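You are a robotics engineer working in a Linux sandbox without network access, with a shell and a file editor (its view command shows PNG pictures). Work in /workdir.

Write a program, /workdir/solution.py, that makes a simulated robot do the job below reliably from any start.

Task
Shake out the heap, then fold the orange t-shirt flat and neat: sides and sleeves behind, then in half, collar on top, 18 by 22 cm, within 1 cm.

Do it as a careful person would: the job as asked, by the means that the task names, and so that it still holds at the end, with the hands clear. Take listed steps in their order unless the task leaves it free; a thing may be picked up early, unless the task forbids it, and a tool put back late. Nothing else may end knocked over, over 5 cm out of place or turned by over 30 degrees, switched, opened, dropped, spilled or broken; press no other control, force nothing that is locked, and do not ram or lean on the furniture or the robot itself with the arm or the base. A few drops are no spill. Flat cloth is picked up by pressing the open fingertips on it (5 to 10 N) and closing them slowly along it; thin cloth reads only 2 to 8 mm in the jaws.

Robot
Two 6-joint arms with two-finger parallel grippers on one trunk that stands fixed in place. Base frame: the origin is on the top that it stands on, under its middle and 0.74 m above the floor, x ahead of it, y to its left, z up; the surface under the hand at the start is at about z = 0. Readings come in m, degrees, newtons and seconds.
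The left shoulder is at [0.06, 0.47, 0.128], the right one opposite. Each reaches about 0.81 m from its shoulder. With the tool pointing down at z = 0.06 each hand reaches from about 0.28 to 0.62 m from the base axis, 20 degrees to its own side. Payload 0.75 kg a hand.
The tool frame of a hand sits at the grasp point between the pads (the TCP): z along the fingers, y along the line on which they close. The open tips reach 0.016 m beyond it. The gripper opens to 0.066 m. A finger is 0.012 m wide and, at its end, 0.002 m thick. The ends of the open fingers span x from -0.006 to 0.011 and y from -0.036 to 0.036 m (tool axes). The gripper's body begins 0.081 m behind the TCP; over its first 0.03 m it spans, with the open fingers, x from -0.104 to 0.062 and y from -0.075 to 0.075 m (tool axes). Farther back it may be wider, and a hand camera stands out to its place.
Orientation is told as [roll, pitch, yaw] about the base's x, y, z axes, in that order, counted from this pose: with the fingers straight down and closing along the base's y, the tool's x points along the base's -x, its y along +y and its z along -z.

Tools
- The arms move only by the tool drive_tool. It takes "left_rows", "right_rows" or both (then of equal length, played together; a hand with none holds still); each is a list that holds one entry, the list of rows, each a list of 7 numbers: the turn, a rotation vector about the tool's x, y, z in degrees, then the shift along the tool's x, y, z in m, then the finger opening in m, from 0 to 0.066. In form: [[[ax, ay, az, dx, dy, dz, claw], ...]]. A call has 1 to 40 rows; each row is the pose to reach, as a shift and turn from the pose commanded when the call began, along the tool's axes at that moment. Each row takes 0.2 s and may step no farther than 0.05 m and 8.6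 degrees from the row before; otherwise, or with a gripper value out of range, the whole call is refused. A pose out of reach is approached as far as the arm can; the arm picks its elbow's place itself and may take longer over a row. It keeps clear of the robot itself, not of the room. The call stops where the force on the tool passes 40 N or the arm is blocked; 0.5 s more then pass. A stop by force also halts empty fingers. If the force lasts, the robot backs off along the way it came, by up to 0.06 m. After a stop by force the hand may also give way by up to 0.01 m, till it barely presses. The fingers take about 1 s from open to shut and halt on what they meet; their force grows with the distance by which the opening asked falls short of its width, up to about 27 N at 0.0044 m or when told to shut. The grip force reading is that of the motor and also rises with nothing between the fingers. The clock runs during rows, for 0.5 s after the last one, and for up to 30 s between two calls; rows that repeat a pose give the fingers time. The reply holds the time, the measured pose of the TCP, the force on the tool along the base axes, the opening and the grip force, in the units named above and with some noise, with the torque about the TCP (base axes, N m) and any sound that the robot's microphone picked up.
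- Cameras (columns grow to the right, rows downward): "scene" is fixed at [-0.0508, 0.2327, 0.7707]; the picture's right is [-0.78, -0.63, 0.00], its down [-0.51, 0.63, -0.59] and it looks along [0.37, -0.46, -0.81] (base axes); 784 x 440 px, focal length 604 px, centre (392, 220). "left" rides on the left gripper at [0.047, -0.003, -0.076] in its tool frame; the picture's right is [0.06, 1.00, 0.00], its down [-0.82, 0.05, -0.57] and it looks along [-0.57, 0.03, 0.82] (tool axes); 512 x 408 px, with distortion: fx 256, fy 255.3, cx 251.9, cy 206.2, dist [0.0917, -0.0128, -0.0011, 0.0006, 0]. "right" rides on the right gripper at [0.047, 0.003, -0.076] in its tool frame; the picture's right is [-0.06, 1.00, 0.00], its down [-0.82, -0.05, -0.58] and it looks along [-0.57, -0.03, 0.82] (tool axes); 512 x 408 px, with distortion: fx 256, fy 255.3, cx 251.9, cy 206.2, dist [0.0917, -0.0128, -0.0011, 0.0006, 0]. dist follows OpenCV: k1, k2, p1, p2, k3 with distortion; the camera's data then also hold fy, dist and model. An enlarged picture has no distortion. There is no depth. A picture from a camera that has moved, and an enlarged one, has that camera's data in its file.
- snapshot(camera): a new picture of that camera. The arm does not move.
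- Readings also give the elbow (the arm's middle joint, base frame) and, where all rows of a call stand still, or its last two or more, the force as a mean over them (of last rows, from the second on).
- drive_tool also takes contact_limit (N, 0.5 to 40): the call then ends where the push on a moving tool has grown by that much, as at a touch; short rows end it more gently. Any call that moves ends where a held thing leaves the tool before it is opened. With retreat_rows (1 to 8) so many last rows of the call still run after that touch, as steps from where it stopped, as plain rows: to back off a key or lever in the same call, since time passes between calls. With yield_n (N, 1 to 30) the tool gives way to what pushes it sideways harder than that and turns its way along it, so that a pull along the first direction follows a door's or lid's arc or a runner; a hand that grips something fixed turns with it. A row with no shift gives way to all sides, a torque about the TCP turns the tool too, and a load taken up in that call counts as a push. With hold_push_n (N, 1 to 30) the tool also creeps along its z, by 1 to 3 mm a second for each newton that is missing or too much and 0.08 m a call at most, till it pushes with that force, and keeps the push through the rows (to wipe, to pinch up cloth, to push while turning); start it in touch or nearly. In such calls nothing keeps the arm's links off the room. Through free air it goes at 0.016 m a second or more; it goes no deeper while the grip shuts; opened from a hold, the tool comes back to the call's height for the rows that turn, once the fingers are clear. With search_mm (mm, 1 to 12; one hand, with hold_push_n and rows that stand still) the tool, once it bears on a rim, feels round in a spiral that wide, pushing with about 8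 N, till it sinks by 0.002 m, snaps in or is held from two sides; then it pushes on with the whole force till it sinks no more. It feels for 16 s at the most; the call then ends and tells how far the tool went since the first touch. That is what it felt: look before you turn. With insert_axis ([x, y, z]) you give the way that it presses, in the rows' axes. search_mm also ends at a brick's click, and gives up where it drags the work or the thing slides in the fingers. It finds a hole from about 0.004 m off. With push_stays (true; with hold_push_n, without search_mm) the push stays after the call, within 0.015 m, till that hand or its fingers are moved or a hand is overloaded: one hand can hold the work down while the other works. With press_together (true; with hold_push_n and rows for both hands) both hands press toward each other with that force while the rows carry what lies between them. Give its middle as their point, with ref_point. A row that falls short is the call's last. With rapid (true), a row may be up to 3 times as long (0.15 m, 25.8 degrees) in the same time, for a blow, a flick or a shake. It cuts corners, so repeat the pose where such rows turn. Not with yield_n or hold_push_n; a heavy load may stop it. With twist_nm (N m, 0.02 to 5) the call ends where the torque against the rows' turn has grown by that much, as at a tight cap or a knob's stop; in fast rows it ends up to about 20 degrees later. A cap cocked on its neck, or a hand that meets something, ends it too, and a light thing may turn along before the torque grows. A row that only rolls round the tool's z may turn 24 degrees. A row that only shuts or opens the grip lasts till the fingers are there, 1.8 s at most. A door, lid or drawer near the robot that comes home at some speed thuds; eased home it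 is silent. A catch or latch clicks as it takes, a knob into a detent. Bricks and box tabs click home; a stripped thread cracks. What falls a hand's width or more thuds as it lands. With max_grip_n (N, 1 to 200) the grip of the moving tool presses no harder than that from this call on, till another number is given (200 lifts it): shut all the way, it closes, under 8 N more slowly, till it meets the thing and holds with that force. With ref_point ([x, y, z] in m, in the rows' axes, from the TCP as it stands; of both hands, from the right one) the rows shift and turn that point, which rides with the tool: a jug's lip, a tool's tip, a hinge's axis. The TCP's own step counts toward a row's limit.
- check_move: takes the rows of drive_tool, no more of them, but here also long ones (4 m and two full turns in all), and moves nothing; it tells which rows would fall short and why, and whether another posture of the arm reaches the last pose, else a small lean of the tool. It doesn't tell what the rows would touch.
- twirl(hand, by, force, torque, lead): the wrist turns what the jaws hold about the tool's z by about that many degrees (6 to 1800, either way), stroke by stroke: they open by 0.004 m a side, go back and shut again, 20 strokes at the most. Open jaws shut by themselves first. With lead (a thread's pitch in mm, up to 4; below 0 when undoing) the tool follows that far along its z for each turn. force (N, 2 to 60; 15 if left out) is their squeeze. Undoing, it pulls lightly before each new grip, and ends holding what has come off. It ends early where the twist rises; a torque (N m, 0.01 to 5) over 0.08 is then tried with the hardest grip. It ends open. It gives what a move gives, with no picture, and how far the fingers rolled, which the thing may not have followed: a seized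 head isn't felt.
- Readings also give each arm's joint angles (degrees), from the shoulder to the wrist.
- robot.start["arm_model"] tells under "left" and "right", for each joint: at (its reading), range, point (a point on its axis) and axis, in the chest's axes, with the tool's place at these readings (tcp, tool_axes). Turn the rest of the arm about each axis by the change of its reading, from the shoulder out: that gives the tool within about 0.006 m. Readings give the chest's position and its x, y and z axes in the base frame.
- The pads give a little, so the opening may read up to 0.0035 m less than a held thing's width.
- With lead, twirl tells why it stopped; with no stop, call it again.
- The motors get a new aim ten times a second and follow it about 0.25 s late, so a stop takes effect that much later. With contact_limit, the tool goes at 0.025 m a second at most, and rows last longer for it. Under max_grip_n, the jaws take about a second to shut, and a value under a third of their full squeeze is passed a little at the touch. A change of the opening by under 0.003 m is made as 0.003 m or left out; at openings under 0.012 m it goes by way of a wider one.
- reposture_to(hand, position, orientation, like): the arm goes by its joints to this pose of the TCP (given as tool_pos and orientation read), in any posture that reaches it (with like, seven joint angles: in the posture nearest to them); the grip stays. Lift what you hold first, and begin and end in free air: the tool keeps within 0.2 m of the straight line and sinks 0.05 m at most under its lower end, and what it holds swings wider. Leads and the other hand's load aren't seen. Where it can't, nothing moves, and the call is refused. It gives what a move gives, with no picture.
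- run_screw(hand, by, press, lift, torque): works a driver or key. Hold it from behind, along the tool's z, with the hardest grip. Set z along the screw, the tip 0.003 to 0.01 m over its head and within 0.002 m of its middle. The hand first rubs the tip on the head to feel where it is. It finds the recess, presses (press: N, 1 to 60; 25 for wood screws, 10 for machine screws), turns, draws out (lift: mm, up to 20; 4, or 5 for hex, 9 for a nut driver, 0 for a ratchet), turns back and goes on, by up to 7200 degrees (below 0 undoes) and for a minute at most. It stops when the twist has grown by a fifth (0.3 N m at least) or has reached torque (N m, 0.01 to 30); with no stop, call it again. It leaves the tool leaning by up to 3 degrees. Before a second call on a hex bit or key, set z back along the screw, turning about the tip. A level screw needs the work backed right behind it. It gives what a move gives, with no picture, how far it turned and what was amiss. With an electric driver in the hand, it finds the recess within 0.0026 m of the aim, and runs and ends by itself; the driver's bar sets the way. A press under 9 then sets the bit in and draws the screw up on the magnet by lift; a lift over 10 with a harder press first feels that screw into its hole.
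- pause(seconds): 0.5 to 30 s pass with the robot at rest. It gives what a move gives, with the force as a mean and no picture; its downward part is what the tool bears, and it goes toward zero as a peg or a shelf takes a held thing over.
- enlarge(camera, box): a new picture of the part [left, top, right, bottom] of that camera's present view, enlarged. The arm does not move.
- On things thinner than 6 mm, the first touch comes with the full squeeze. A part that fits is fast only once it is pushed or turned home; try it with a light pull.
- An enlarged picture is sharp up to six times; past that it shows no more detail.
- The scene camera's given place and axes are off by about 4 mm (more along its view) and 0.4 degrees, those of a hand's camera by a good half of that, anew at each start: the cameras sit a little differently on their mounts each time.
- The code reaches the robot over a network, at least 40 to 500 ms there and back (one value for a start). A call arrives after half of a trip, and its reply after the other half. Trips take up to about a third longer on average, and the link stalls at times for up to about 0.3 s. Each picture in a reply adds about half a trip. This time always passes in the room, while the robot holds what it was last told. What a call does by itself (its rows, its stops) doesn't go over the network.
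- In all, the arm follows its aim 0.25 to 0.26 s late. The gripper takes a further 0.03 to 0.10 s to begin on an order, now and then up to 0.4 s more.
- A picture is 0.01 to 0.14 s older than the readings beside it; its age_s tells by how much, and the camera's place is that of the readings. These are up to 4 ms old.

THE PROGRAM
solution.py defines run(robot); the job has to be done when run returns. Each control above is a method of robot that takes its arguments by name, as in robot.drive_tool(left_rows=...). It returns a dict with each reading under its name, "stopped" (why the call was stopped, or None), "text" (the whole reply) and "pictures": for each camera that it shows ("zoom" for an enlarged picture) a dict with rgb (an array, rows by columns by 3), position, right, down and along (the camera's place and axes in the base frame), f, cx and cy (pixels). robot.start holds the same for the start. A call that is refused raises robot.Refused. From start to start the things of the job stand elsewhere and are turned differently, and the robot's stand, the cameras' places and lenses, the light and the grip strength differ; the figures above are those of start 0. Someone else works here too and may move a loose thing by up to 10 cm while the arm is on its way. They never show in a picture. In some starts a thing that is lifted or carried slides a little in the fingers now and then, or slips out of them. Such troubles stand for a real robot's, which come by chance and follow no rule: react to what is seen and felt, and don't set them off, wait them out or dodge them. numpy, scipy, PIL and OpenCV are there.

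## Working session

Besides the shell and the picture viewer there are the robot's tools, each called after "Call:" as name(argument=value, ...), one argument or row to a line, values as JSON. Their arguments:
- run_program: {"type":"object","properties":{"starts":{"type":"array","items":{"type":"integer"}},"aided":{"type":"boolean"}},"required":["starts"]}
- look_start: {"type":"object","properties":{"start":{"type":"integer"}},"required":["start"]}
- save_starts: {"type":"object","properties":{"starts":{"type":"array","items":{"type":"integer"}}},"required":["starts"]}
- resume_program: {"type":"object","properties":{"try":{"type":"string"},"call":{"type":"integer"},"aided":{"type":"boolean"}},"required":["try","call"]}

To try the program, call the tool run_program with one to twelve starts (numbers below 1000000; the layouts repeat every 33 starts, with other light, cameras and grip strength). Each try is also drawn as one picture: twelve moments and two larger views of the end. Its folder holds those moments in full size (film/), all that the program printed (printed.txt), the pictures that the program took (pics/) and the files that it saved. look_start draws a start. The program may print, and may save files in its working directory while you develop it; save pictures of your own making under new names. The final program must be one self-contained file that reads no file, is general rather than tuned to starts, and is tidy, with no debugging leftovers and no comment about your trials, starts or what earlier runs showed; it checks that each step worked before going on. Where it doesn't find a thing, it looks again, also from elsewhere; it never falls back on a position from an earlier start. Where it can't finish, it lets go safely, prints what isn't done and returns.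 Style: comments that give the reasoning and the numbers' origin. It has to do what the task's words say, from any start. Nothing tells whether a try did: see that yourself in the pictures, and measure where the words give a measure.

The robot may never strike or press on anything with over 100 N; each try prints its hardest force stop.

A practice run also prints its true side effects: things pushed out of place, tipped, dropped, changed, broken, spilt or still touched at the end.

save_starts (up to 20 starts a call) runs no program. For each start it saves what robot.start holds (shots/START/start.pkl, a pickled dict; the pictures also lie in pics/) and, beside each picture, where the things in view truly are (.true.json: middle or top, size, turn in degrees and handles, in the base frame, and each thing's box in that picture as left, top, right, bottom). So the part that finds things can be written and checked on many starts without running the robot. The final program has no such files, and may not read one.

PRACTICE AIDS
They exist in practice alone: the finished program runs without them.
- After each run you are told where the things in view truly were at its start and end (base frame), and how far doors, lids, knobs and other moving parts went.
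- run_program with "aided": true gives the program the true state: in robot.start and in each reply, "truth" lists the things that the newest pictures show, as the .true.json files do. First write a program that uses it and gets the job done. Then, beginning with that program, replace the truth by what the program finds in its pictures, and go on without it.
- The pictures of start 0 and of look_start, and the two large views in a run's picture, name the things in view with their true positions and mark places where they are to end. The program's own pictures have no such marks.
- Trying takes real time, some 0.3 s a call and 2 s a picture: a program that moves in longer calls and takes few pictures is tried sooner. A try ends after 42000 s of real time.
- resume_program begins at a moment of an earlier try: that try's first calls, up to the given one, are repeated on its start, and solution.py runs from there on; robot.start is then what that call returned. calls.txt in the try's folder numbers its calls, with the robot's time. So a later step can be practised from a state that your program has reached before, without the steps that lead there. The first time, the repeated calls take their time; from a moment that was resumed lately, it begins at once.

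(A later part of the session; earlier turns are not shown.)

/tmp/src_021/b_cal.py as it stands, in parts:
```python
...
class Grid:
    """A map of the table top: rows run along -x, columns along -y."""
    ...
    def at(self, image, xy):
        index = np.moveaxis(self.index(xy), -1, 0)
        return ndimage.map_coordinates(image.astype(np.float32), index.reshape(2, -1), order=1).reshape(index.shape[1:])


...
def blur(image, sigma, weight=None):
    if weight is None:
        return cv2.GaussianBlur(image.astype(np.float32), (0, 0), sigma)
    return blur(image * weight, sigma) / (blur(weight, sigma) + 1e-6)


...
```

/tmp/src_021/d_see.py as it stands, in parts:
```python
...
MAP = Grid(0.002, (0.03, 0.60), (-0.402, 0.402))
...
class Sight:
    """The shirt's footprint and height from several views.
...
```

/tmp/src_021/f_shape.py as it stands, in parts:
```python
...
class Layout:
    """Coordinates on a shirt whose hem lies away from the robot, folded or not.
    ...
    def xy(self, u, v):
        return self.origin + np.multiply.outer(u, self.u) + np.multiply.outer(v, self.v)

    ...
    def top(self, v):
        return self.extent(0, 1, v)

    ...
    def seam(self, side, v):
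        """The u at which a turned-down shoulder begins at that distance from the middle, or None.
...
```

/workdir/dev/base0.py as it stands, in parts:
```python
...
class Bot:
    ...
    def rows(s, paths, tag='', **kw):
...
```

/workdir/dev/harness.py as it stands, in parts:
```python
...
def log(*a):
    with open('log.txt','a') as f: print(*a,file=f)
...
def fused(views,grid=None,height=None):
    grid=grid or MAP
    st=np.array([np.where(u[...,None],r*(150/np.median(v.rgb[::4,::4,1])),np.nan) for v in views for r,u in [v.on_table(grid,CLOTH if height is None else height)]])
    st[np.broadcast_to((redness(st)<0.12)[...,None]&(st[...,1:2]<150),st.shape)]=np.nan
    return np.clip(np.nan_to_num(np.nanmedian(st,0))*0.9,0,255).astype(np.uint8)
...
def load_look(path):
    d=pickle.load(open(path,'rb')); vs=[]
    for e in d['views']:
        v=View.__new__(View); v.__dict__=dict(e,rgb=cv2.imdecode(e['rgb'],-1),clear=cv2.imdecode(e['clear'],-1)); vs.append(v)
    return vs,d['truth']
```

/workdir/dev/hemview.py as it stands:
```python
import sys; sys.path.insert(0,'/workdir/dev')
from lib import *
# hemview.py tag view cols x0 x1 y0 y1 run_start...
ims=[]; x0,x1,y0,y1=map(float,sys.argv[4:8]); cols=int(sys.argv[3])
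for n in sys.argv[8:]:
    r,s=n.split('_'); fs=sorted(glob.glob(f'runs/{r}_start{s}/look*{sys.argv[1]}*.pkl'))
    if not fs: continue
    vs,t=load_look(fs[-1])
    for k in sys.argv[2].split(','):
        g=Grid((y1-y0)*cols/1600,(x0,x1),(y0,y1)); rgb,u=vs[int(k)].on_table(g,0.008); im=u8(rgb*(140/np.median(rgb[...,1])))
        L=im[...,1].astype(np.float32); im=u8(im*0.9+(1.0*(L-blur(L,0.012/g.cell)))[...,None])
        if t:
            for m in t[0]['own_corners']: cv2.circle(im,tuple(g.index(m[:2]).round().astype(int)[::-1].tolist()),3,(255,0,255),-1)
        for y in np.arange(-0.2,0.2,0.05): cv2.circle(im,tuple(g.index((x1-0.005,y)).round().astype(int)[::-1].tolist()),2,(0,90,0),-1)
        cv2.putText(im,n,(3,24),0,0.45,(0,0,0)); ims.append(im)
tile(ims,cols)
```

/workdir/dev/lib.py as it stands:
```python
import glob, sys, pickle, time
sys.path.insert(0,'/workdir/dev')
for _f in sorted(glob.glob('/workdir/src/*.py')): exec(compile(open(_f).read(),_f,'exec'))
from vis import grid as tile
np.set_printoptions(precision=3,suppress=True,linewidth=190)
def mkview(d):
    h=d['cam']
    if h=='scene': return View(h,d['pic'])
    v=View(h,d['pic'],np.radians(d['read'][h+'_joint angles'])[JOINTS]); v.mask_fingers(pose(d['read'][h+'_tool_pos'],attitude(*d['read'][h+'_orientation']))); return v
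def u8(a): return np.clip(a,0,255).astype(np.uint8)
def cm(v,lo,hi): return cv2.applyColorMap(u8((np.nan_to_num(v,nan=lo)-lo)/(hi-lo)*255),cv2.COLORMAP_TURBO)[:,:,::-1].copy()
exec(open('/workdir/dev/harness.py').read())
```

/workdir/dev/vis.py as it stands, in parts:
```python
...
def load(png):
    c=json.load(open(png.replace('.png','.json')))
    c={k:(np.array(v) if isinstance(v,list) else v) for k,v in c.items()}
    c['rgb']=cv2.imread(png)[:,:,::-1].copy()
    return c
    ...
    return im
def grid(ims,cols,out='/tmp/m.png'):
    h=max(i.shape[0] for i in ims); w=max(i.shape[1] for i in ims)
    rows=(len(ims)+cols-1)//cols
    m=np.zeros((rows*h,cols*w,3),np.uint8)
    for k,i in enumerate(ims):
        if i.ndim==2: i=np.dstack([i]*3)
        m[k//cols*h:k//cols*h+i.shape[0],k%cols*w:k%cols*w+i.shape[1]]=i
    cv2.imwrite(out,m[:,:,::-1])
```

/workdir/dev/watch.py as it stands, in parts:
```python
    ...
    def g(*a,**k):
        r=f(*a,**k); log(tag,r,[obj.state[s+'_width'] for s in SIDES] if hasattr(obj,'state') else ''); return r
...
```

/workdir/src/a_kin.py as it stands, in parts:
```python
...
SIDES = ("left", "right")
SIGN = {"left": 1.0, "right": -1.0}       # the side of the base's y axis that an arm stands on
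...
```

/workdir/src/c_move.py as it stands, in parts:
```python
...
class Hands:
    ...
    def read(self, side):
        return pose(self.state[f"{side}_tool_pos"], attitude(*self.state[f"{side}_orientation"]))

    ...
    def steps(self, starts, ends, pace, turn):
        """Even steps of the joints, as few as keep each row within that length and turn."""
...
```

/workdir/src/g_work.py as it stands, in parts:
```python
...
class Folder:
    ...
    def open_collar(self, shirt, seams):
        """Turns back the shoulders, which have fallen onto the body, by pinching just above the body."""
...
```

```bash
cd /workdir; rm -f /tmp/m.png; python3 dev/hemview.py sider 5 10 0.08 0.56 -0.27 0.12 022_{49,50,54,55,60,51,53,57,58,59} >/dev/null; cat > dev/strips.py <<'E'
import sys; sys.path.insert(0,'/workdir/dev')
from lib import *
# strips.py cols run_start...: before the folds, after the first and after the second, fused
cols=int(sys.argv[1]); rows=[[],[],[]]
for n in sys.argv[2:]:
    r,s=n.split('_')
    for k,(tag,x1,y0,y1) in enumerate((('sidel',0.36,-0.27,0.27),('sider',0.55,-0.27,0.12),('half',0.55,-0.12,0.12))):
        fs=sorted(glob.glob(f'runs/{r}_start{s}/look*{tag}.pkl'))
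        if not fs: continue
        vs,t=load_look(fs[-1]); g=Grid((y1-y0)/320,(0.08,x1),(y0,y1)) if k<2 else Grid(0.00125,(0.08,x1),(-0.2,0.2))
        im=fused(vs,g,0.01); Lm=im[...,1].astype(np.float32); im=u8(im*0.9+(1.5*(Lm-blur(Lm,0.012/g.cell)))[...,None])[:,:319].copy()
        cv2.putText(im,n,(3,14),0,0.5,(255,255,255)); rows[k].append(im)
out=[]
for a in range(0,len(rows[0]),cols):
    for row in rows:
        part=row[a:a+cols]; h=min(i.shape[0] for i in part); im=np.hstack([i[:h,:319] for i in part]); out.append(np.pad(im,((0,0),(0,319*cols-im.shape[1]),(0,0))))
cv2.imwrite('/tmp/m.png',np.vstack(out)[:,:,::-1])
E
python3 dev/strips.py 5 022_{49,50,54,55,60}; cp /tmp/m.png /tmp/a.png; python3 dev/strips.py 5 022_{51,53,57,58,59}
```

```text
(no output)
```

View /tmp/a.png

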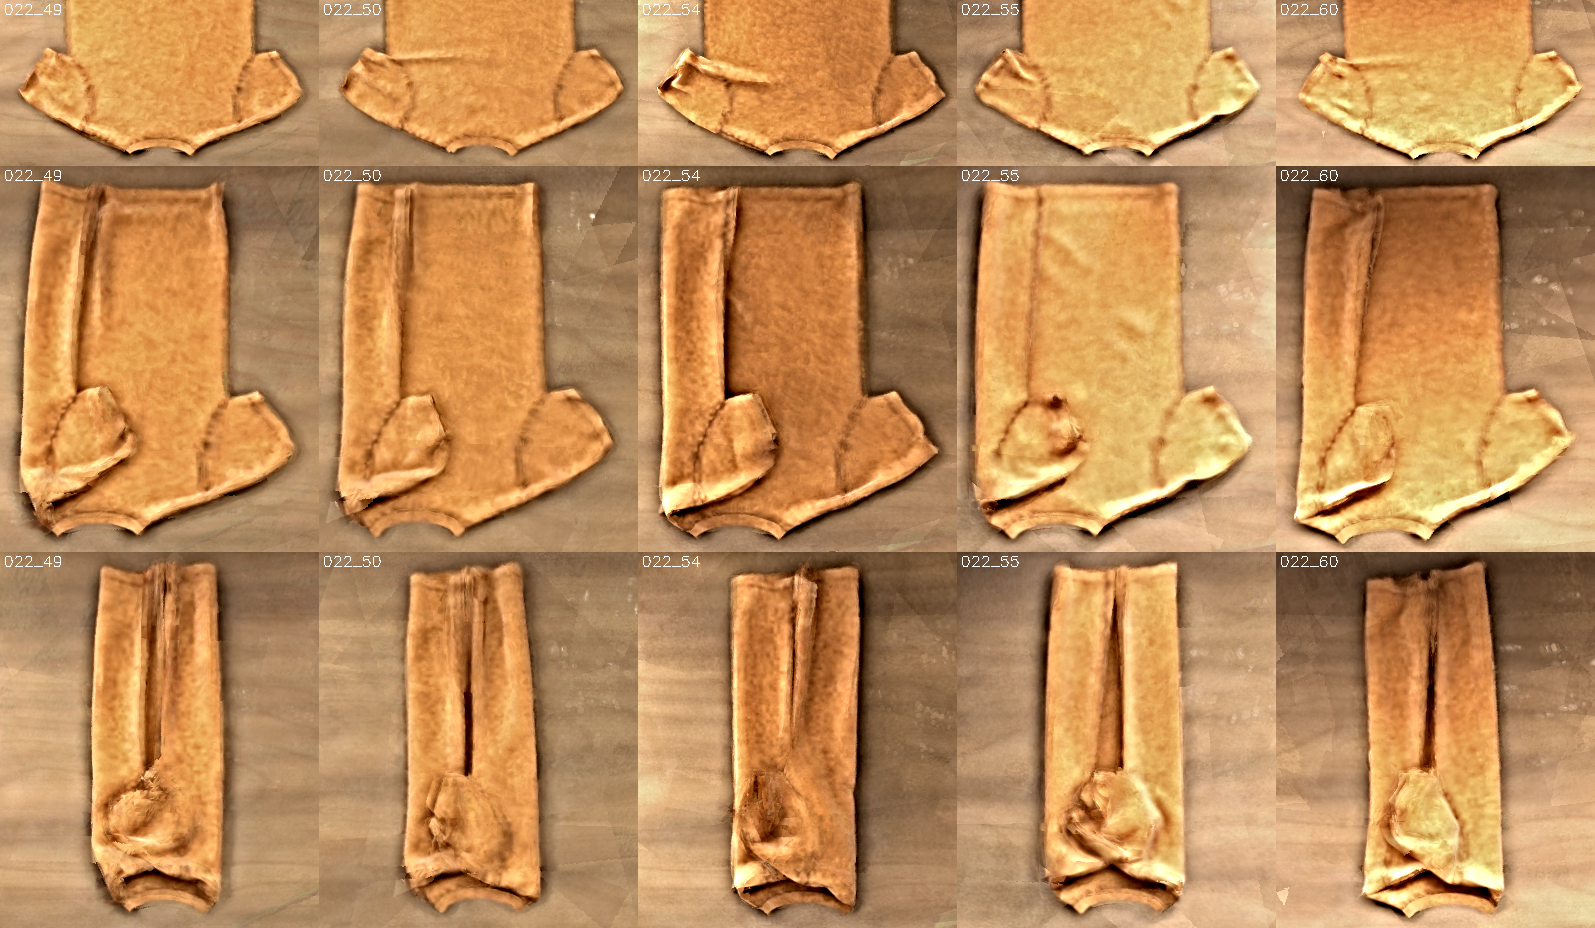

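View /tmp/m.png

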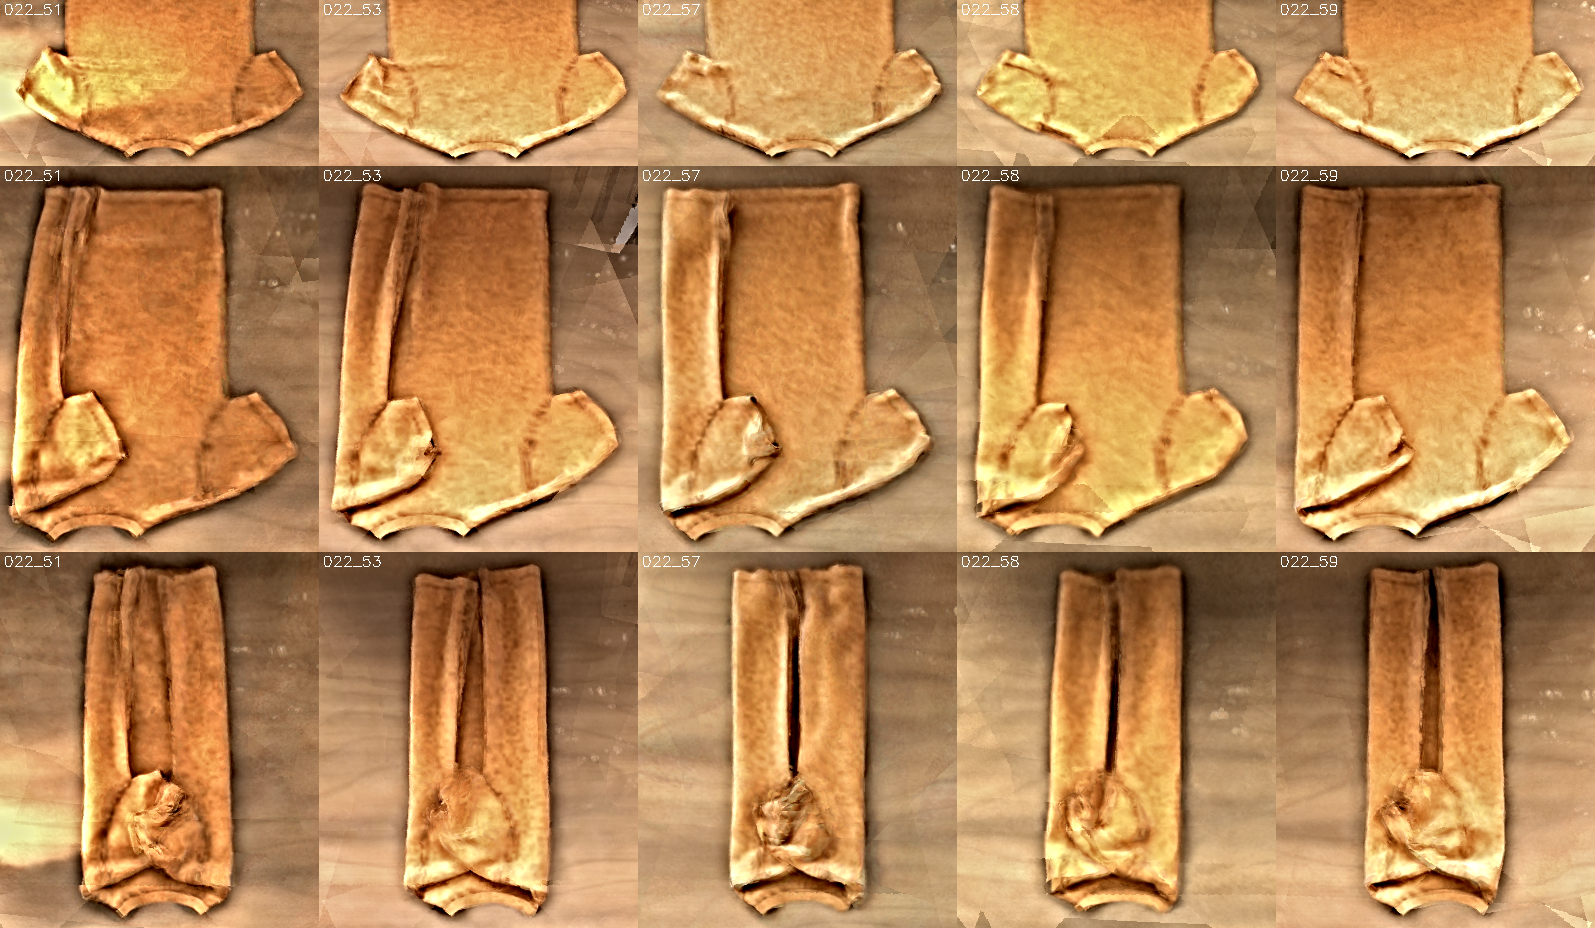

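```bash
cd /workdir; cat > dev/legs.py <<'E'
import sys,re,numpy as np
# legs.py step run_start...
for n in sys.argv[2:]:
    r,s=n.split('_'); txt=open(f'runs/{r}_start{s}/log.txt').read(); steps=[m for m in re.finditer(r'^STEP (\w+)',txt,re.M)]
    for a,b in zip(steps,steps[1:]):
        if a[1]!=sys.argv[1]: continue
        seg=txt[a.end():b.start()]
        calls=re.findall(r'#(\d+) drive_tool rows=(\d+) (\{.*?\}).*\n +l tips \[(.*?)\] off \[(.*?)\].* w (\S+) .*\n +r tips \[(.*?)\] off \[(.*?)\].* w (\S+) ',seg)
        k=next(i for i,c in enumerate(calls) if 'max_grip' in c[2]); f=lambda t:','.join(f'{float(x):.0f}' for x in t.split())
        for side,j in (('l',3),('r',6)): print(n,side,' '.join(f'{f(c[j])}({f(c[j+1])}){float(c[j+2])*1000:.1f}' for c in calls[k:k+7]))
E
python3 dev/legs.py fold_sidel 022_{49,54,57}; echo; python3 dev/legs.py fold_sider 022_{49,51,54,57}; echo; python3 dev/legs.py fold_half 022_{49,50,51,53,54,55,57,58,59,60}
```

```text
022_49 l 514,142,5(-0,4,-1)3.5 508,136,19(-5,7,-22)3.5 510,98,45(-3,6,-13)3.5 512,51,10(-2,7,-14)3.5 514,35,16(-2,5,-14)3.5 514,34,16(-3,5,-14)16.3 514,9,7(-1,3,-11)15.7
022_49 r 203,215,5(-3,1,-6)2.2 197,185,39(-5,-2,-28)2.2 202,102,61(-3,-2,-22)2.2 205,-10,20(-3,-2,-15)2.2 209,-26,20(-4,-2,-14)2.2 209,-27,20(-4,-3,-14)16.3 191,-54,10(1,-4,-12)16.3
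022_54 l 509,134,3(-0,3,-2)2.3 502,132,16(-4,9,-24)2.3 504,95,37(-2,6,-13)2.3 503,48,17(-2,7,-12)2.3 506,31,22(-2,5,-14)2.3 507,31,22(-2,4,-14)16.1 504,10,10(-1,6,-14)16.1
022_54 r 207,215,6(2,0,-7)2.5 201,187,38(-4,-3,-28)2.5 205,105,60(-1,-4,-22)2.3 203,-3,19(-3,-2,-16)2.3 207,-19,19(-2,-2,-15)2.3 206,-20,19(-3,-3,-15)16.3 188,-46,8(2,-4,-14)16.3
022_57 l 506,132,4(0,5,-1)2.2 500,127,16(-4,8,-22)2.2 501,94,38(-3,6,-12)2.2 501,52,16(-2,6,-13)2.2 503,39,22(-2,6,-14)2.2 503,38,23(-2,5,-13)16.2 500,15,10(-2,6,-14)16.2
022_57 r 202,219,6(-1,1,-7)2.5 195,189,38(-4,-3,-28)2.5 195,109,60(-4,-2,-21)2.5 196,1,21(-2,-2,-14)2.2 198,-15,22(-1,-2,-12)2.2 197,-17,22(-2,-3,-12)16.2 179,-43,11(2,-4,-11)16.2

022_49 l 208,-220,6(-1,-1,-8)2.9 204,-186,43(-3,3,-30)2.9 210,-95,69(-1,2,-23)2.6 216,29,29(-1,3,-14)2.6 218,47,27(-2,2,-13)2.6 220,48,27(-0,3,-13)15.7 200,74,17(0,4,-11)15.7
022_49 r 516,-136,4(-1,-3,-2)3.2 509,-131,18(-4,-8,-21)2.9 511,-96,43(-3,-6,-11)2.9 514,-53,12(-2,-7,-11)3.2 516,-37,16(-3,-6,-13)2.9 515,-35,16(-3,-4,-14)16.0 518,-14,6(0,-6,-12)16.3
022_51 l 201,-219,4(-2,-0,-10)2.5 196,-189,38(-3,2,-30)2.5 195,-107,63(-2,1,-21)2.5 194,5,27(-2,1,-14)2.5 197,22,28(-1,0,-12)2.5 196,23,27(-2,1,-13)16.4 179,49,17(3,4,-11)16.4
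022_51 r 517,-135,5(2,-5,1)2.5 511,-130,19(-4,-9,-22)2.5 511,-89,38(-2,-6,-12)2.5 509,-39,13(-3,-7,-11)2.5 514,-24,16(-0,-7,-13)2.5 514,-23,16(-0,-6,-13)15.5 513,-2,8(2,-9,-10)15.8
022_54 l 204,-225,9(2,-1,-5)2.9 200,-190,43(-3,3,-32)2.7 208,-95,74(-0,2,-22)2.7 212,34,31(-1,2,-12)2.5 213,51,29(-2,-1,-11)2.5 212,53,28(-3,1,-12)15.6 197,80,18(1,3,-10)15.6
022_54 r 521,-143,4(-1,-4,-4)2.1 518,-133,26(-3,-6,-16)2.1 519,-93,36(-3,-4,-14)2.1 521,-42,17(-3,-5,-13)2.1 522,-28,22(-6,-5,-14)2.1 523,-28,21(-4,-4,-15)16.1 523,-4,11(-2,-6,-13)16.0
022_57 l 207,-218,5(-2,-1,-8)2.5 203,-186,41(-3,3,-29)2.2 204,-101,65(-2,2,-21)2.2 204,15,30(-2,2,-12)2.2 208,33,29(0,2,-11)2.2 208,34,29(-0,3,-11)16.2 189,58,18(2,2,-10)16.2
022_57 r 521,-134,6(-0,-2,1)2.5 514,-128,23(-4,-8,-19)2.2 515,-87,38(-3,-6,-12)2.2 515,-34,17(-2,-6,-14)2.2 516,-16,22(-3,-3,-14)2.2 518,-15,20(-2,-2,-16)16.2 515,5,11(-1,-6,-13)16.5

022_49 l 150,56,7(-2,-0,1)4.2 171,65,63(-5,6,-16)4.2 274,65,87(-4,4,-8)4.2 411,66,38(-7,4,-10)4.2 441,62,32(-7,3,-10)4.2 442,62,32(-6,3,-10)16.3 454,65,21(-7,3,-11)16.3
022_49 r 123,-59,6(-0,0,0)3.5 148,-66,76(-4,-6,-15)3.5 270,-63,86(-5,-5,-9)3.5 433,-59,42(-8,-2,-10)3.5 469,-56,30(-8,-2,-11)3.5 471,-56,31(-7,-2,-10)16.3 482,-59,21(-7,-2,-11)16.3
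022_50 l 135,70,7(-1,-0,0)3.8 157,78,68(-4,6,-16)3.8 267,79,84(-5,4,-11)3.8 412,83,39(-8,3,-11)3.8 446,79,31(-8,2,-12)3.8 447,78,31(-7,2,-12)15.7 444,82,19(-2,2,-13)15.7
022_50 r 120,-56,8(-3,1,2)3.2 148,-64,74(-4,-5,-15)2.8 269,-60,86(-6,-4,-9)2.8 430,-53,41(-9,-2,-11)2.8 467,-49,32(-9,-1,-11)2.8 468,-49,31(-7,-2,-12)15.7 464,-53,16(-2,-3,-16)15.7
022_51 l 132,78,6(-1,-0,0)3.7 157,87,73(-5,6,-14)3.7 273,86,86(-5,4,-9)3.7 428,84,41(-8,1,-9)3.7 463,82,32(-7,0,-9)3.7 464,83,32(-6,1,-9)15.5 462,85,23(0,2,-9)15.5
022_51 r 132,-69,7(2,2,3)3.7 157,-79,71(-3,-5,-16)3.4 273,-76,85(-5,-3,-10)3.4 430,-75,40(-5,-3,-11)3.4 461,-72,34(-6,-3,-9)3.4 463,-73,33(-5,-3,-10)16.4 461,-74,26(-1,-2,-6)16.4
022_53 l 139,75,7(1,-0,2)3.6 160,83,67(-5,5,-14)3.6 268,81,88(-5,4,-7)3.6 411,78,41(-7,2,-8)3.6 442,74,31(-7,2,-9)3.6 443,74,31(-6,2,-9)15.5 456,77,23(-6,2,-9)15.5
022_53 r 118,-66,7(1,1,1)1.8 144,-74,77(-4,-5,-14)1.8 267,-74,86(-4,-4,-8)1.8 431,-72,41(-7,-1,-11)1.8 465,-71,32(-8,-0,-11)1.8 467,-72,31(-7,-1,-11)15.8 480,-73,21(-6,-1,-11)15.8
022_54 l 130,60,7(-3,1,0)3.6 154,69,67(-2,7,-18)3.6 267,66,88(-3,5,-7)3.6 417,62,38(-6,2,-12)3.6 449,58,34(-7,0,-10)3.6 449,57,34(-6,-0,-10)15.8 446,60,21(-3,1,-11)15.8
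022_54 r 114,-54,7(-2,-2,-1)2.3 142,-62,75(-3,-7,-16)2.3 263,-62,86(-6,-6,-9)2.3 429,-60,42(-7,-3,-10)2.3 464,-58,32(-7,-3,-10)2.3 464,-58,32(-7,-3,-10)16.1 462,-60,22(-2,-3,-10)16.1
022_55 l 132,69,6(1,0,1)3.6 156,78,70(-4,7,-17)3.6 270,78,87(-6,4,-8)3.6 424,76,41(-8,1,-9)3.6 458,76,32(-8,2,-10)3.6 459,76,32(-7,1,-9)15.5 457,78,23(-1,2,-9)15.5
022_55 r 127,-66,6(-1,-1,-0)2.7 152,-72,72(-6,-4,-14)2.7 269,-71,85(-4,-5,-10)2.7 422,-65,41(-7,-2,-10)2.7 453,-62,31(-9,-1,-11)2.7 455,-62,30(-7,-2,-12)15.8 453,-64,22(-2,-1,-10)15.8
022_57 l 130,64,6(-1,-1,1)3.9 155,72,71(-4,6,-15)3.6 268,70,87(-5,4,-8)3.6 419,69,40(-7,3,-10)3.6 451,64,31(-7,2,-11)3.6 453,64,31(-6,2,-12)15.7 465,67,21(-7,2,-11)15.7
022_57 r 129,-62,7(0,1,2)4.2 153,-71,71(-4,-6,-15)3.9 267,-70,86(-6,-4,-9)3.9 418,-68,41(-8,-2,-10)3.9 453,-65,31(-8,-2,-11)3.9 456,-67,31(-6,-3,-11)16.0 466,-69,20(-7,-3,-12)16.0
022_58 l 129,67,7(-3,1,-0)6.7 129,67,7(-3,1,-0)6.7 129,67,7(-3,1,-0)6.7 129,67,7(-3,1,-0)6.7 129,67,7(-3,1,-0)6.7 155,74,73(-4,7,-14)3.2 272,70,85(-5,6,-10)3.2
022_58 r 114,-55,7(-2,-1,0)2.1 115,-54,7(-2,-1,0)2.1 115,-55,7(-2,-1,0)2.1 115,-54,7(-2,-1,0)2.1 115,-54,7(-2,-1,0)2.1 141,-63,79(-4,-6,-13)2.1 265,-66,86(-4,-5,-9)2.1
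022_59 l 131,71,6(-1,-0,2)3.7 157,81,71(-5,5,-15)3.7 271,79,85(-6,4,-10)3.7 424,75,42(-8,1,-9)3.7 459,73,31(-6,1,-10)3.7 461,73,31(-5,1,-10)15.8 457,76,20(-0,3,-12)15.8
022_59 r 126,-62,7(-2,0,2)3.5 152,-70,75(-6,-5,-15)3.2 274,-70,86(-4,-4,-9)3.2 432,-69,41(-8,-2,-10)3.2 469,-66,31(-8,-0,-11)3.2 471,-67,30(-6,-1,-12)16.3 467,-71,16(-2,-3,-16)16.3
022_60 l 127,72,6(-4,0,0)8.2 127,72,6(-3,0,0)8.2 127,72,6(-3,0,0)8.2 127,72,6(-3,0,0)8.2 127,72,6(-3,0,0)8.2 151,81,69(-4,7,-14)3.2 259,83,87(-6,6,-8)3.2
022_60 r 113,-68,7(-3,2,2)2.1 113,-68,7(-3,2,2)2.1 113,-68,7(-3,2,2)2.1 113,-68,7(-3,2,2)2.1 113,-68,7(-3,2,2)2.1 142,-75,77(-3,-5,-16)2.1 268,-70,86(-4,-5,-9)2.1
```

```bash
cd /workdir; cat >> dev/lib.py <<'E'
def sight_of(f):
    import os
    c='/tmp/sights/'+f.replace('/','_'); os.makedirs('/tmp/sights',exist_ok=True)
    if not os.path.exists(c): pickle.dump(Sight(load_look(f)[0]).__dict__,open(c,'wb'))
    s=Sight.__new__(Sight); s.__dict__=pickle.load(open(c,'rb')); return s
E
cat > /tmp/wr.py <<'E'
import sys; sys.path.insert(0,'/workdir/dev')
from lib import *
for d in sys.argv[1:]:
    f=sorted(glob.glob(d+'/look*open_collar.pkl'))[0]; S=sight_of(f); L=Layout(S); out=[]
    for side in SIDES:
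        u=L.seam(side,0.105); k=SIGN[side]
        du,vs=np.meshgrid(np.arange(-0.07,-0.015,0.002),np.arange(0.06,0.125,0.002))
        h=MAP.at(S.height,L.xy(u+du+0.55*(vs-0.105),k*vs)); base=np.median(MAP.at(S.height,L.xy(*np.meshgrid(np.arange(0.02,0.11,0.002),np.arange(-0.12,0.12,0.004)))))
        out.append(f'{side[0]} seam {u:.3f} flap {L.top(k*0.105)-u:.3f} sum {2*L.top(k*0.105)-u:.3f} rough {1000*(np.percentile(h,85)-base):4.1f}')
    print(d[5:],*out,f'len {L.length:.3f}',flush=True)
E
(python3 /tmp/wr.py runs/02[0]_start* runs/022_start{49,50,51,52,53,54} > /tmp/w1.txt &  python3 /tmp/wr.py runs/021_start* runs/022_start{55,56,57,58,59,60} > /tmp/w2.txt; wait); cat /tmp/w1.txt /tmp/w2.txt
```

```text
020_start24 l seam 0.188 flap 0.113 sum 0.413 rough  0.0 r seam 0.160 flap 0.124 sum 0.407 rough  0.0 len 0.307
020_start25 l seam 0.191 flap 0.105 sum 0.402 rough  0.0 r seam 0.166 flap 0.111 sum 0.388 rough  0.0 len 0.300
020_start26 l seam 0.190 flap 0.111 sum 0.412 rough  0.0 r seam 0.162 flap 0.123 sum 0.407 rough  0.0 len 0.303
020_start27 l seam 0.201 flap 0.102 sum 0.405 rough -0.0 r seam 0.167 flap 0.124 sum 0.416 rough  0.0 len 0.309
020_start28 l seam 0.190 flap 0.109 sum 0.408 rough  0.0 r seam 0.161 flap 0.124 sum 0.408 rough  0.0 len 0.299
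020_start29 l seam 0.196 flap 0.105 sum 0.407 rough  0.0 r seam 0.174 flap 0.112 sum 0.398 rough  0.0 len 0.302
020_start30 l seam 0.190 flap 0.109 sum 0.408 rough  0.0 r seam 0.166 flap 0.116 sum 0.399 rough  0.1 len 0.299
020_start31 l seam 0.189 flap 0.116 sum 0.420 rough  0.0 r seam 0.156 flap 0.128 sum 0.412 rough  0.0 len 0.311
020_start33 l seam 0.187 flap 0.110 sum 0.408 rough  0.0 r seam 0.171 flap 0.121 sum 0.413 rough  0.0 len 0.301
020_start34 l seam 0.197 flap 0.105 sum 0.406 rough  0.0 r seam 0.165 flap 0.118 sum 0.402 rough  0.0 len 0.306
020_start35 l seam 0.190 flap 0.111 sum 0.412 rough  0.0 r seam 0.162 flap 0.120 sum 0.402 rough  0.0 len 0.308
020_start44 l seam 0.198 flap 0.105 sum 0.408 rough  0.0 r seam 0.160 flap 0.122 sum 0.405 rough  0.0 len 0.312
022_start49 l seam 0.192 flap 0.111 sum 0.414 rough  0.0 r seam 0.159 flap 0.123 sum 0.404 rough  0.0 len 0.312
022_start50 l seam 0.197 flap 0.104 sum 0.405 rough  0.0 r seam 0.163 flap 0.123 sum 0.408 rough  0.0 len 0.304
022_start51 l seam 0.194 flap 0.104 sum 0.402 rough  0.0 r seam 0.171 flap 0.111 sum 0.393 rough  0.1 len 0.302
022_start52 l seam 0.180 flap 0.109 sum 0.397 rough -0.0 r seam 0.140 flap 0.130 sum 0.401 rough  2.0 len 0.289
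022_start53 l seam 0.196 flap 0.107 sum 0.410 rough  0.0 r seam 0.164 flap 0.118 sum 0.400 rough  0.0 len 0.306
022_start54 l seam 0.202 flap 0.104 sum 0.411 rough  0.0 r seam 0.164 flap 0.125 sum 0.413 rough  0.0 len 0.314
021_start36 l seam 0.194 flap 0.111 sum 0.415 rough  0.0 r seam 0.157 flap 0.122 sum 0.401 rough  0.0 len 0.306
021_start37 l seam 0.194 flap 0.106 sum 0.407 rough  0.0 r seam 0.164 flap 0.124 sum 0.412 rough  0.0 len 0.303
021_start38 l seam 0.183 flap 0.111 sum 0.404 rough  0.3 r seam 0.159 flap 0.120 sum 0.399 rough  0.3 len 0.294
021_start39 l seam 0.180 flap 0.115 sum 0.410 rough  0.0 r seam 0.156 flap 0.126 sum 0.407 rough  0.0 len 0.298
021_start40 l seam 0.196 flap 0.108 sum 0.412 rough  0.0 r seam 0.160 flap 0.115 sum 0.390 rough  0.0 len 0.304
021_start41 l seam 0.191 flap 0.104 sum 0.398 rough  0.0 r seam 0.165 flap 0.115 sum 0.395 rough  0.1 len 0.298
021_start42 l seam 0.190 flap 0.110 sum 0.410 rough  0.0 r seam 0.155 flap 0.127 sum 0.410 rough  0.0 len 0.302
021_start43 l seam 0.184 flap 0.110 sum 0.404 rough  0.0 r seam 0.163 flap 0.119 sum 0.400 rough  0.0 len 0.298
021_start45 l seam 0.186 flap 0.110 sum 0.406 rough  0.0 r seam 0.165 flap 0.120 sum 0.405 rough  0.0 len 0.297
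021_start46 l seam 0.199 flap 0.106 sum 0.412 rough  0.0 r seam 0.164 flap 0.119 sum 0.403 rough  0.0 len 0.317
021_start47 l seam 0.196 flap 0.109 sum 0.413 rough  0.0 r seam 0.166 flap 0.126 sum 0.418 rough  0.0 len 0.304
021_start48 l seam 0.182 flap 0.114 sum 0.410 rough  0.0 r seam 0.155 flap 0.118 sum 0.391 rough  0.0 len 0.298
022_start55 l seam 0.183 flap 0.107 sum 0.397 rough  0.0 r seam 0.161 flap 0.120 sum 0.400 rough  0.0 len 0.293
022_start56 l seam 0.187 flap 0.109 sum 0.404 rough  0.0 r seam 0.159 flap 0.122 sum 0.403 rough  0.1 len 0.297
022_start57 l seam 0.193 flap 0.109 sum 0.411 rough  0.0 r seam 0.164 flap 0.120 sum 0.403 rough  0.0 len 0.309
022_start58 l seam 0.198 flap 0.102 sum 0.402 rough  0.0 r seam 0.165 flap 0.121 sum 0.407 rough  0.1 len 0.302
022_start59 l seam 0.193 flap 0.111 sum 0.414 rough  0.0 r seam 0.170 flap 0.122 sum 0.414 rough  0.0 len 0.304
022_start60 l seam 0.192 flap 0.107 sum 0.407 rough  0.0 r seam 0.162 flap 0.123 sum 0.409 rough  0.0 len 0.301
```

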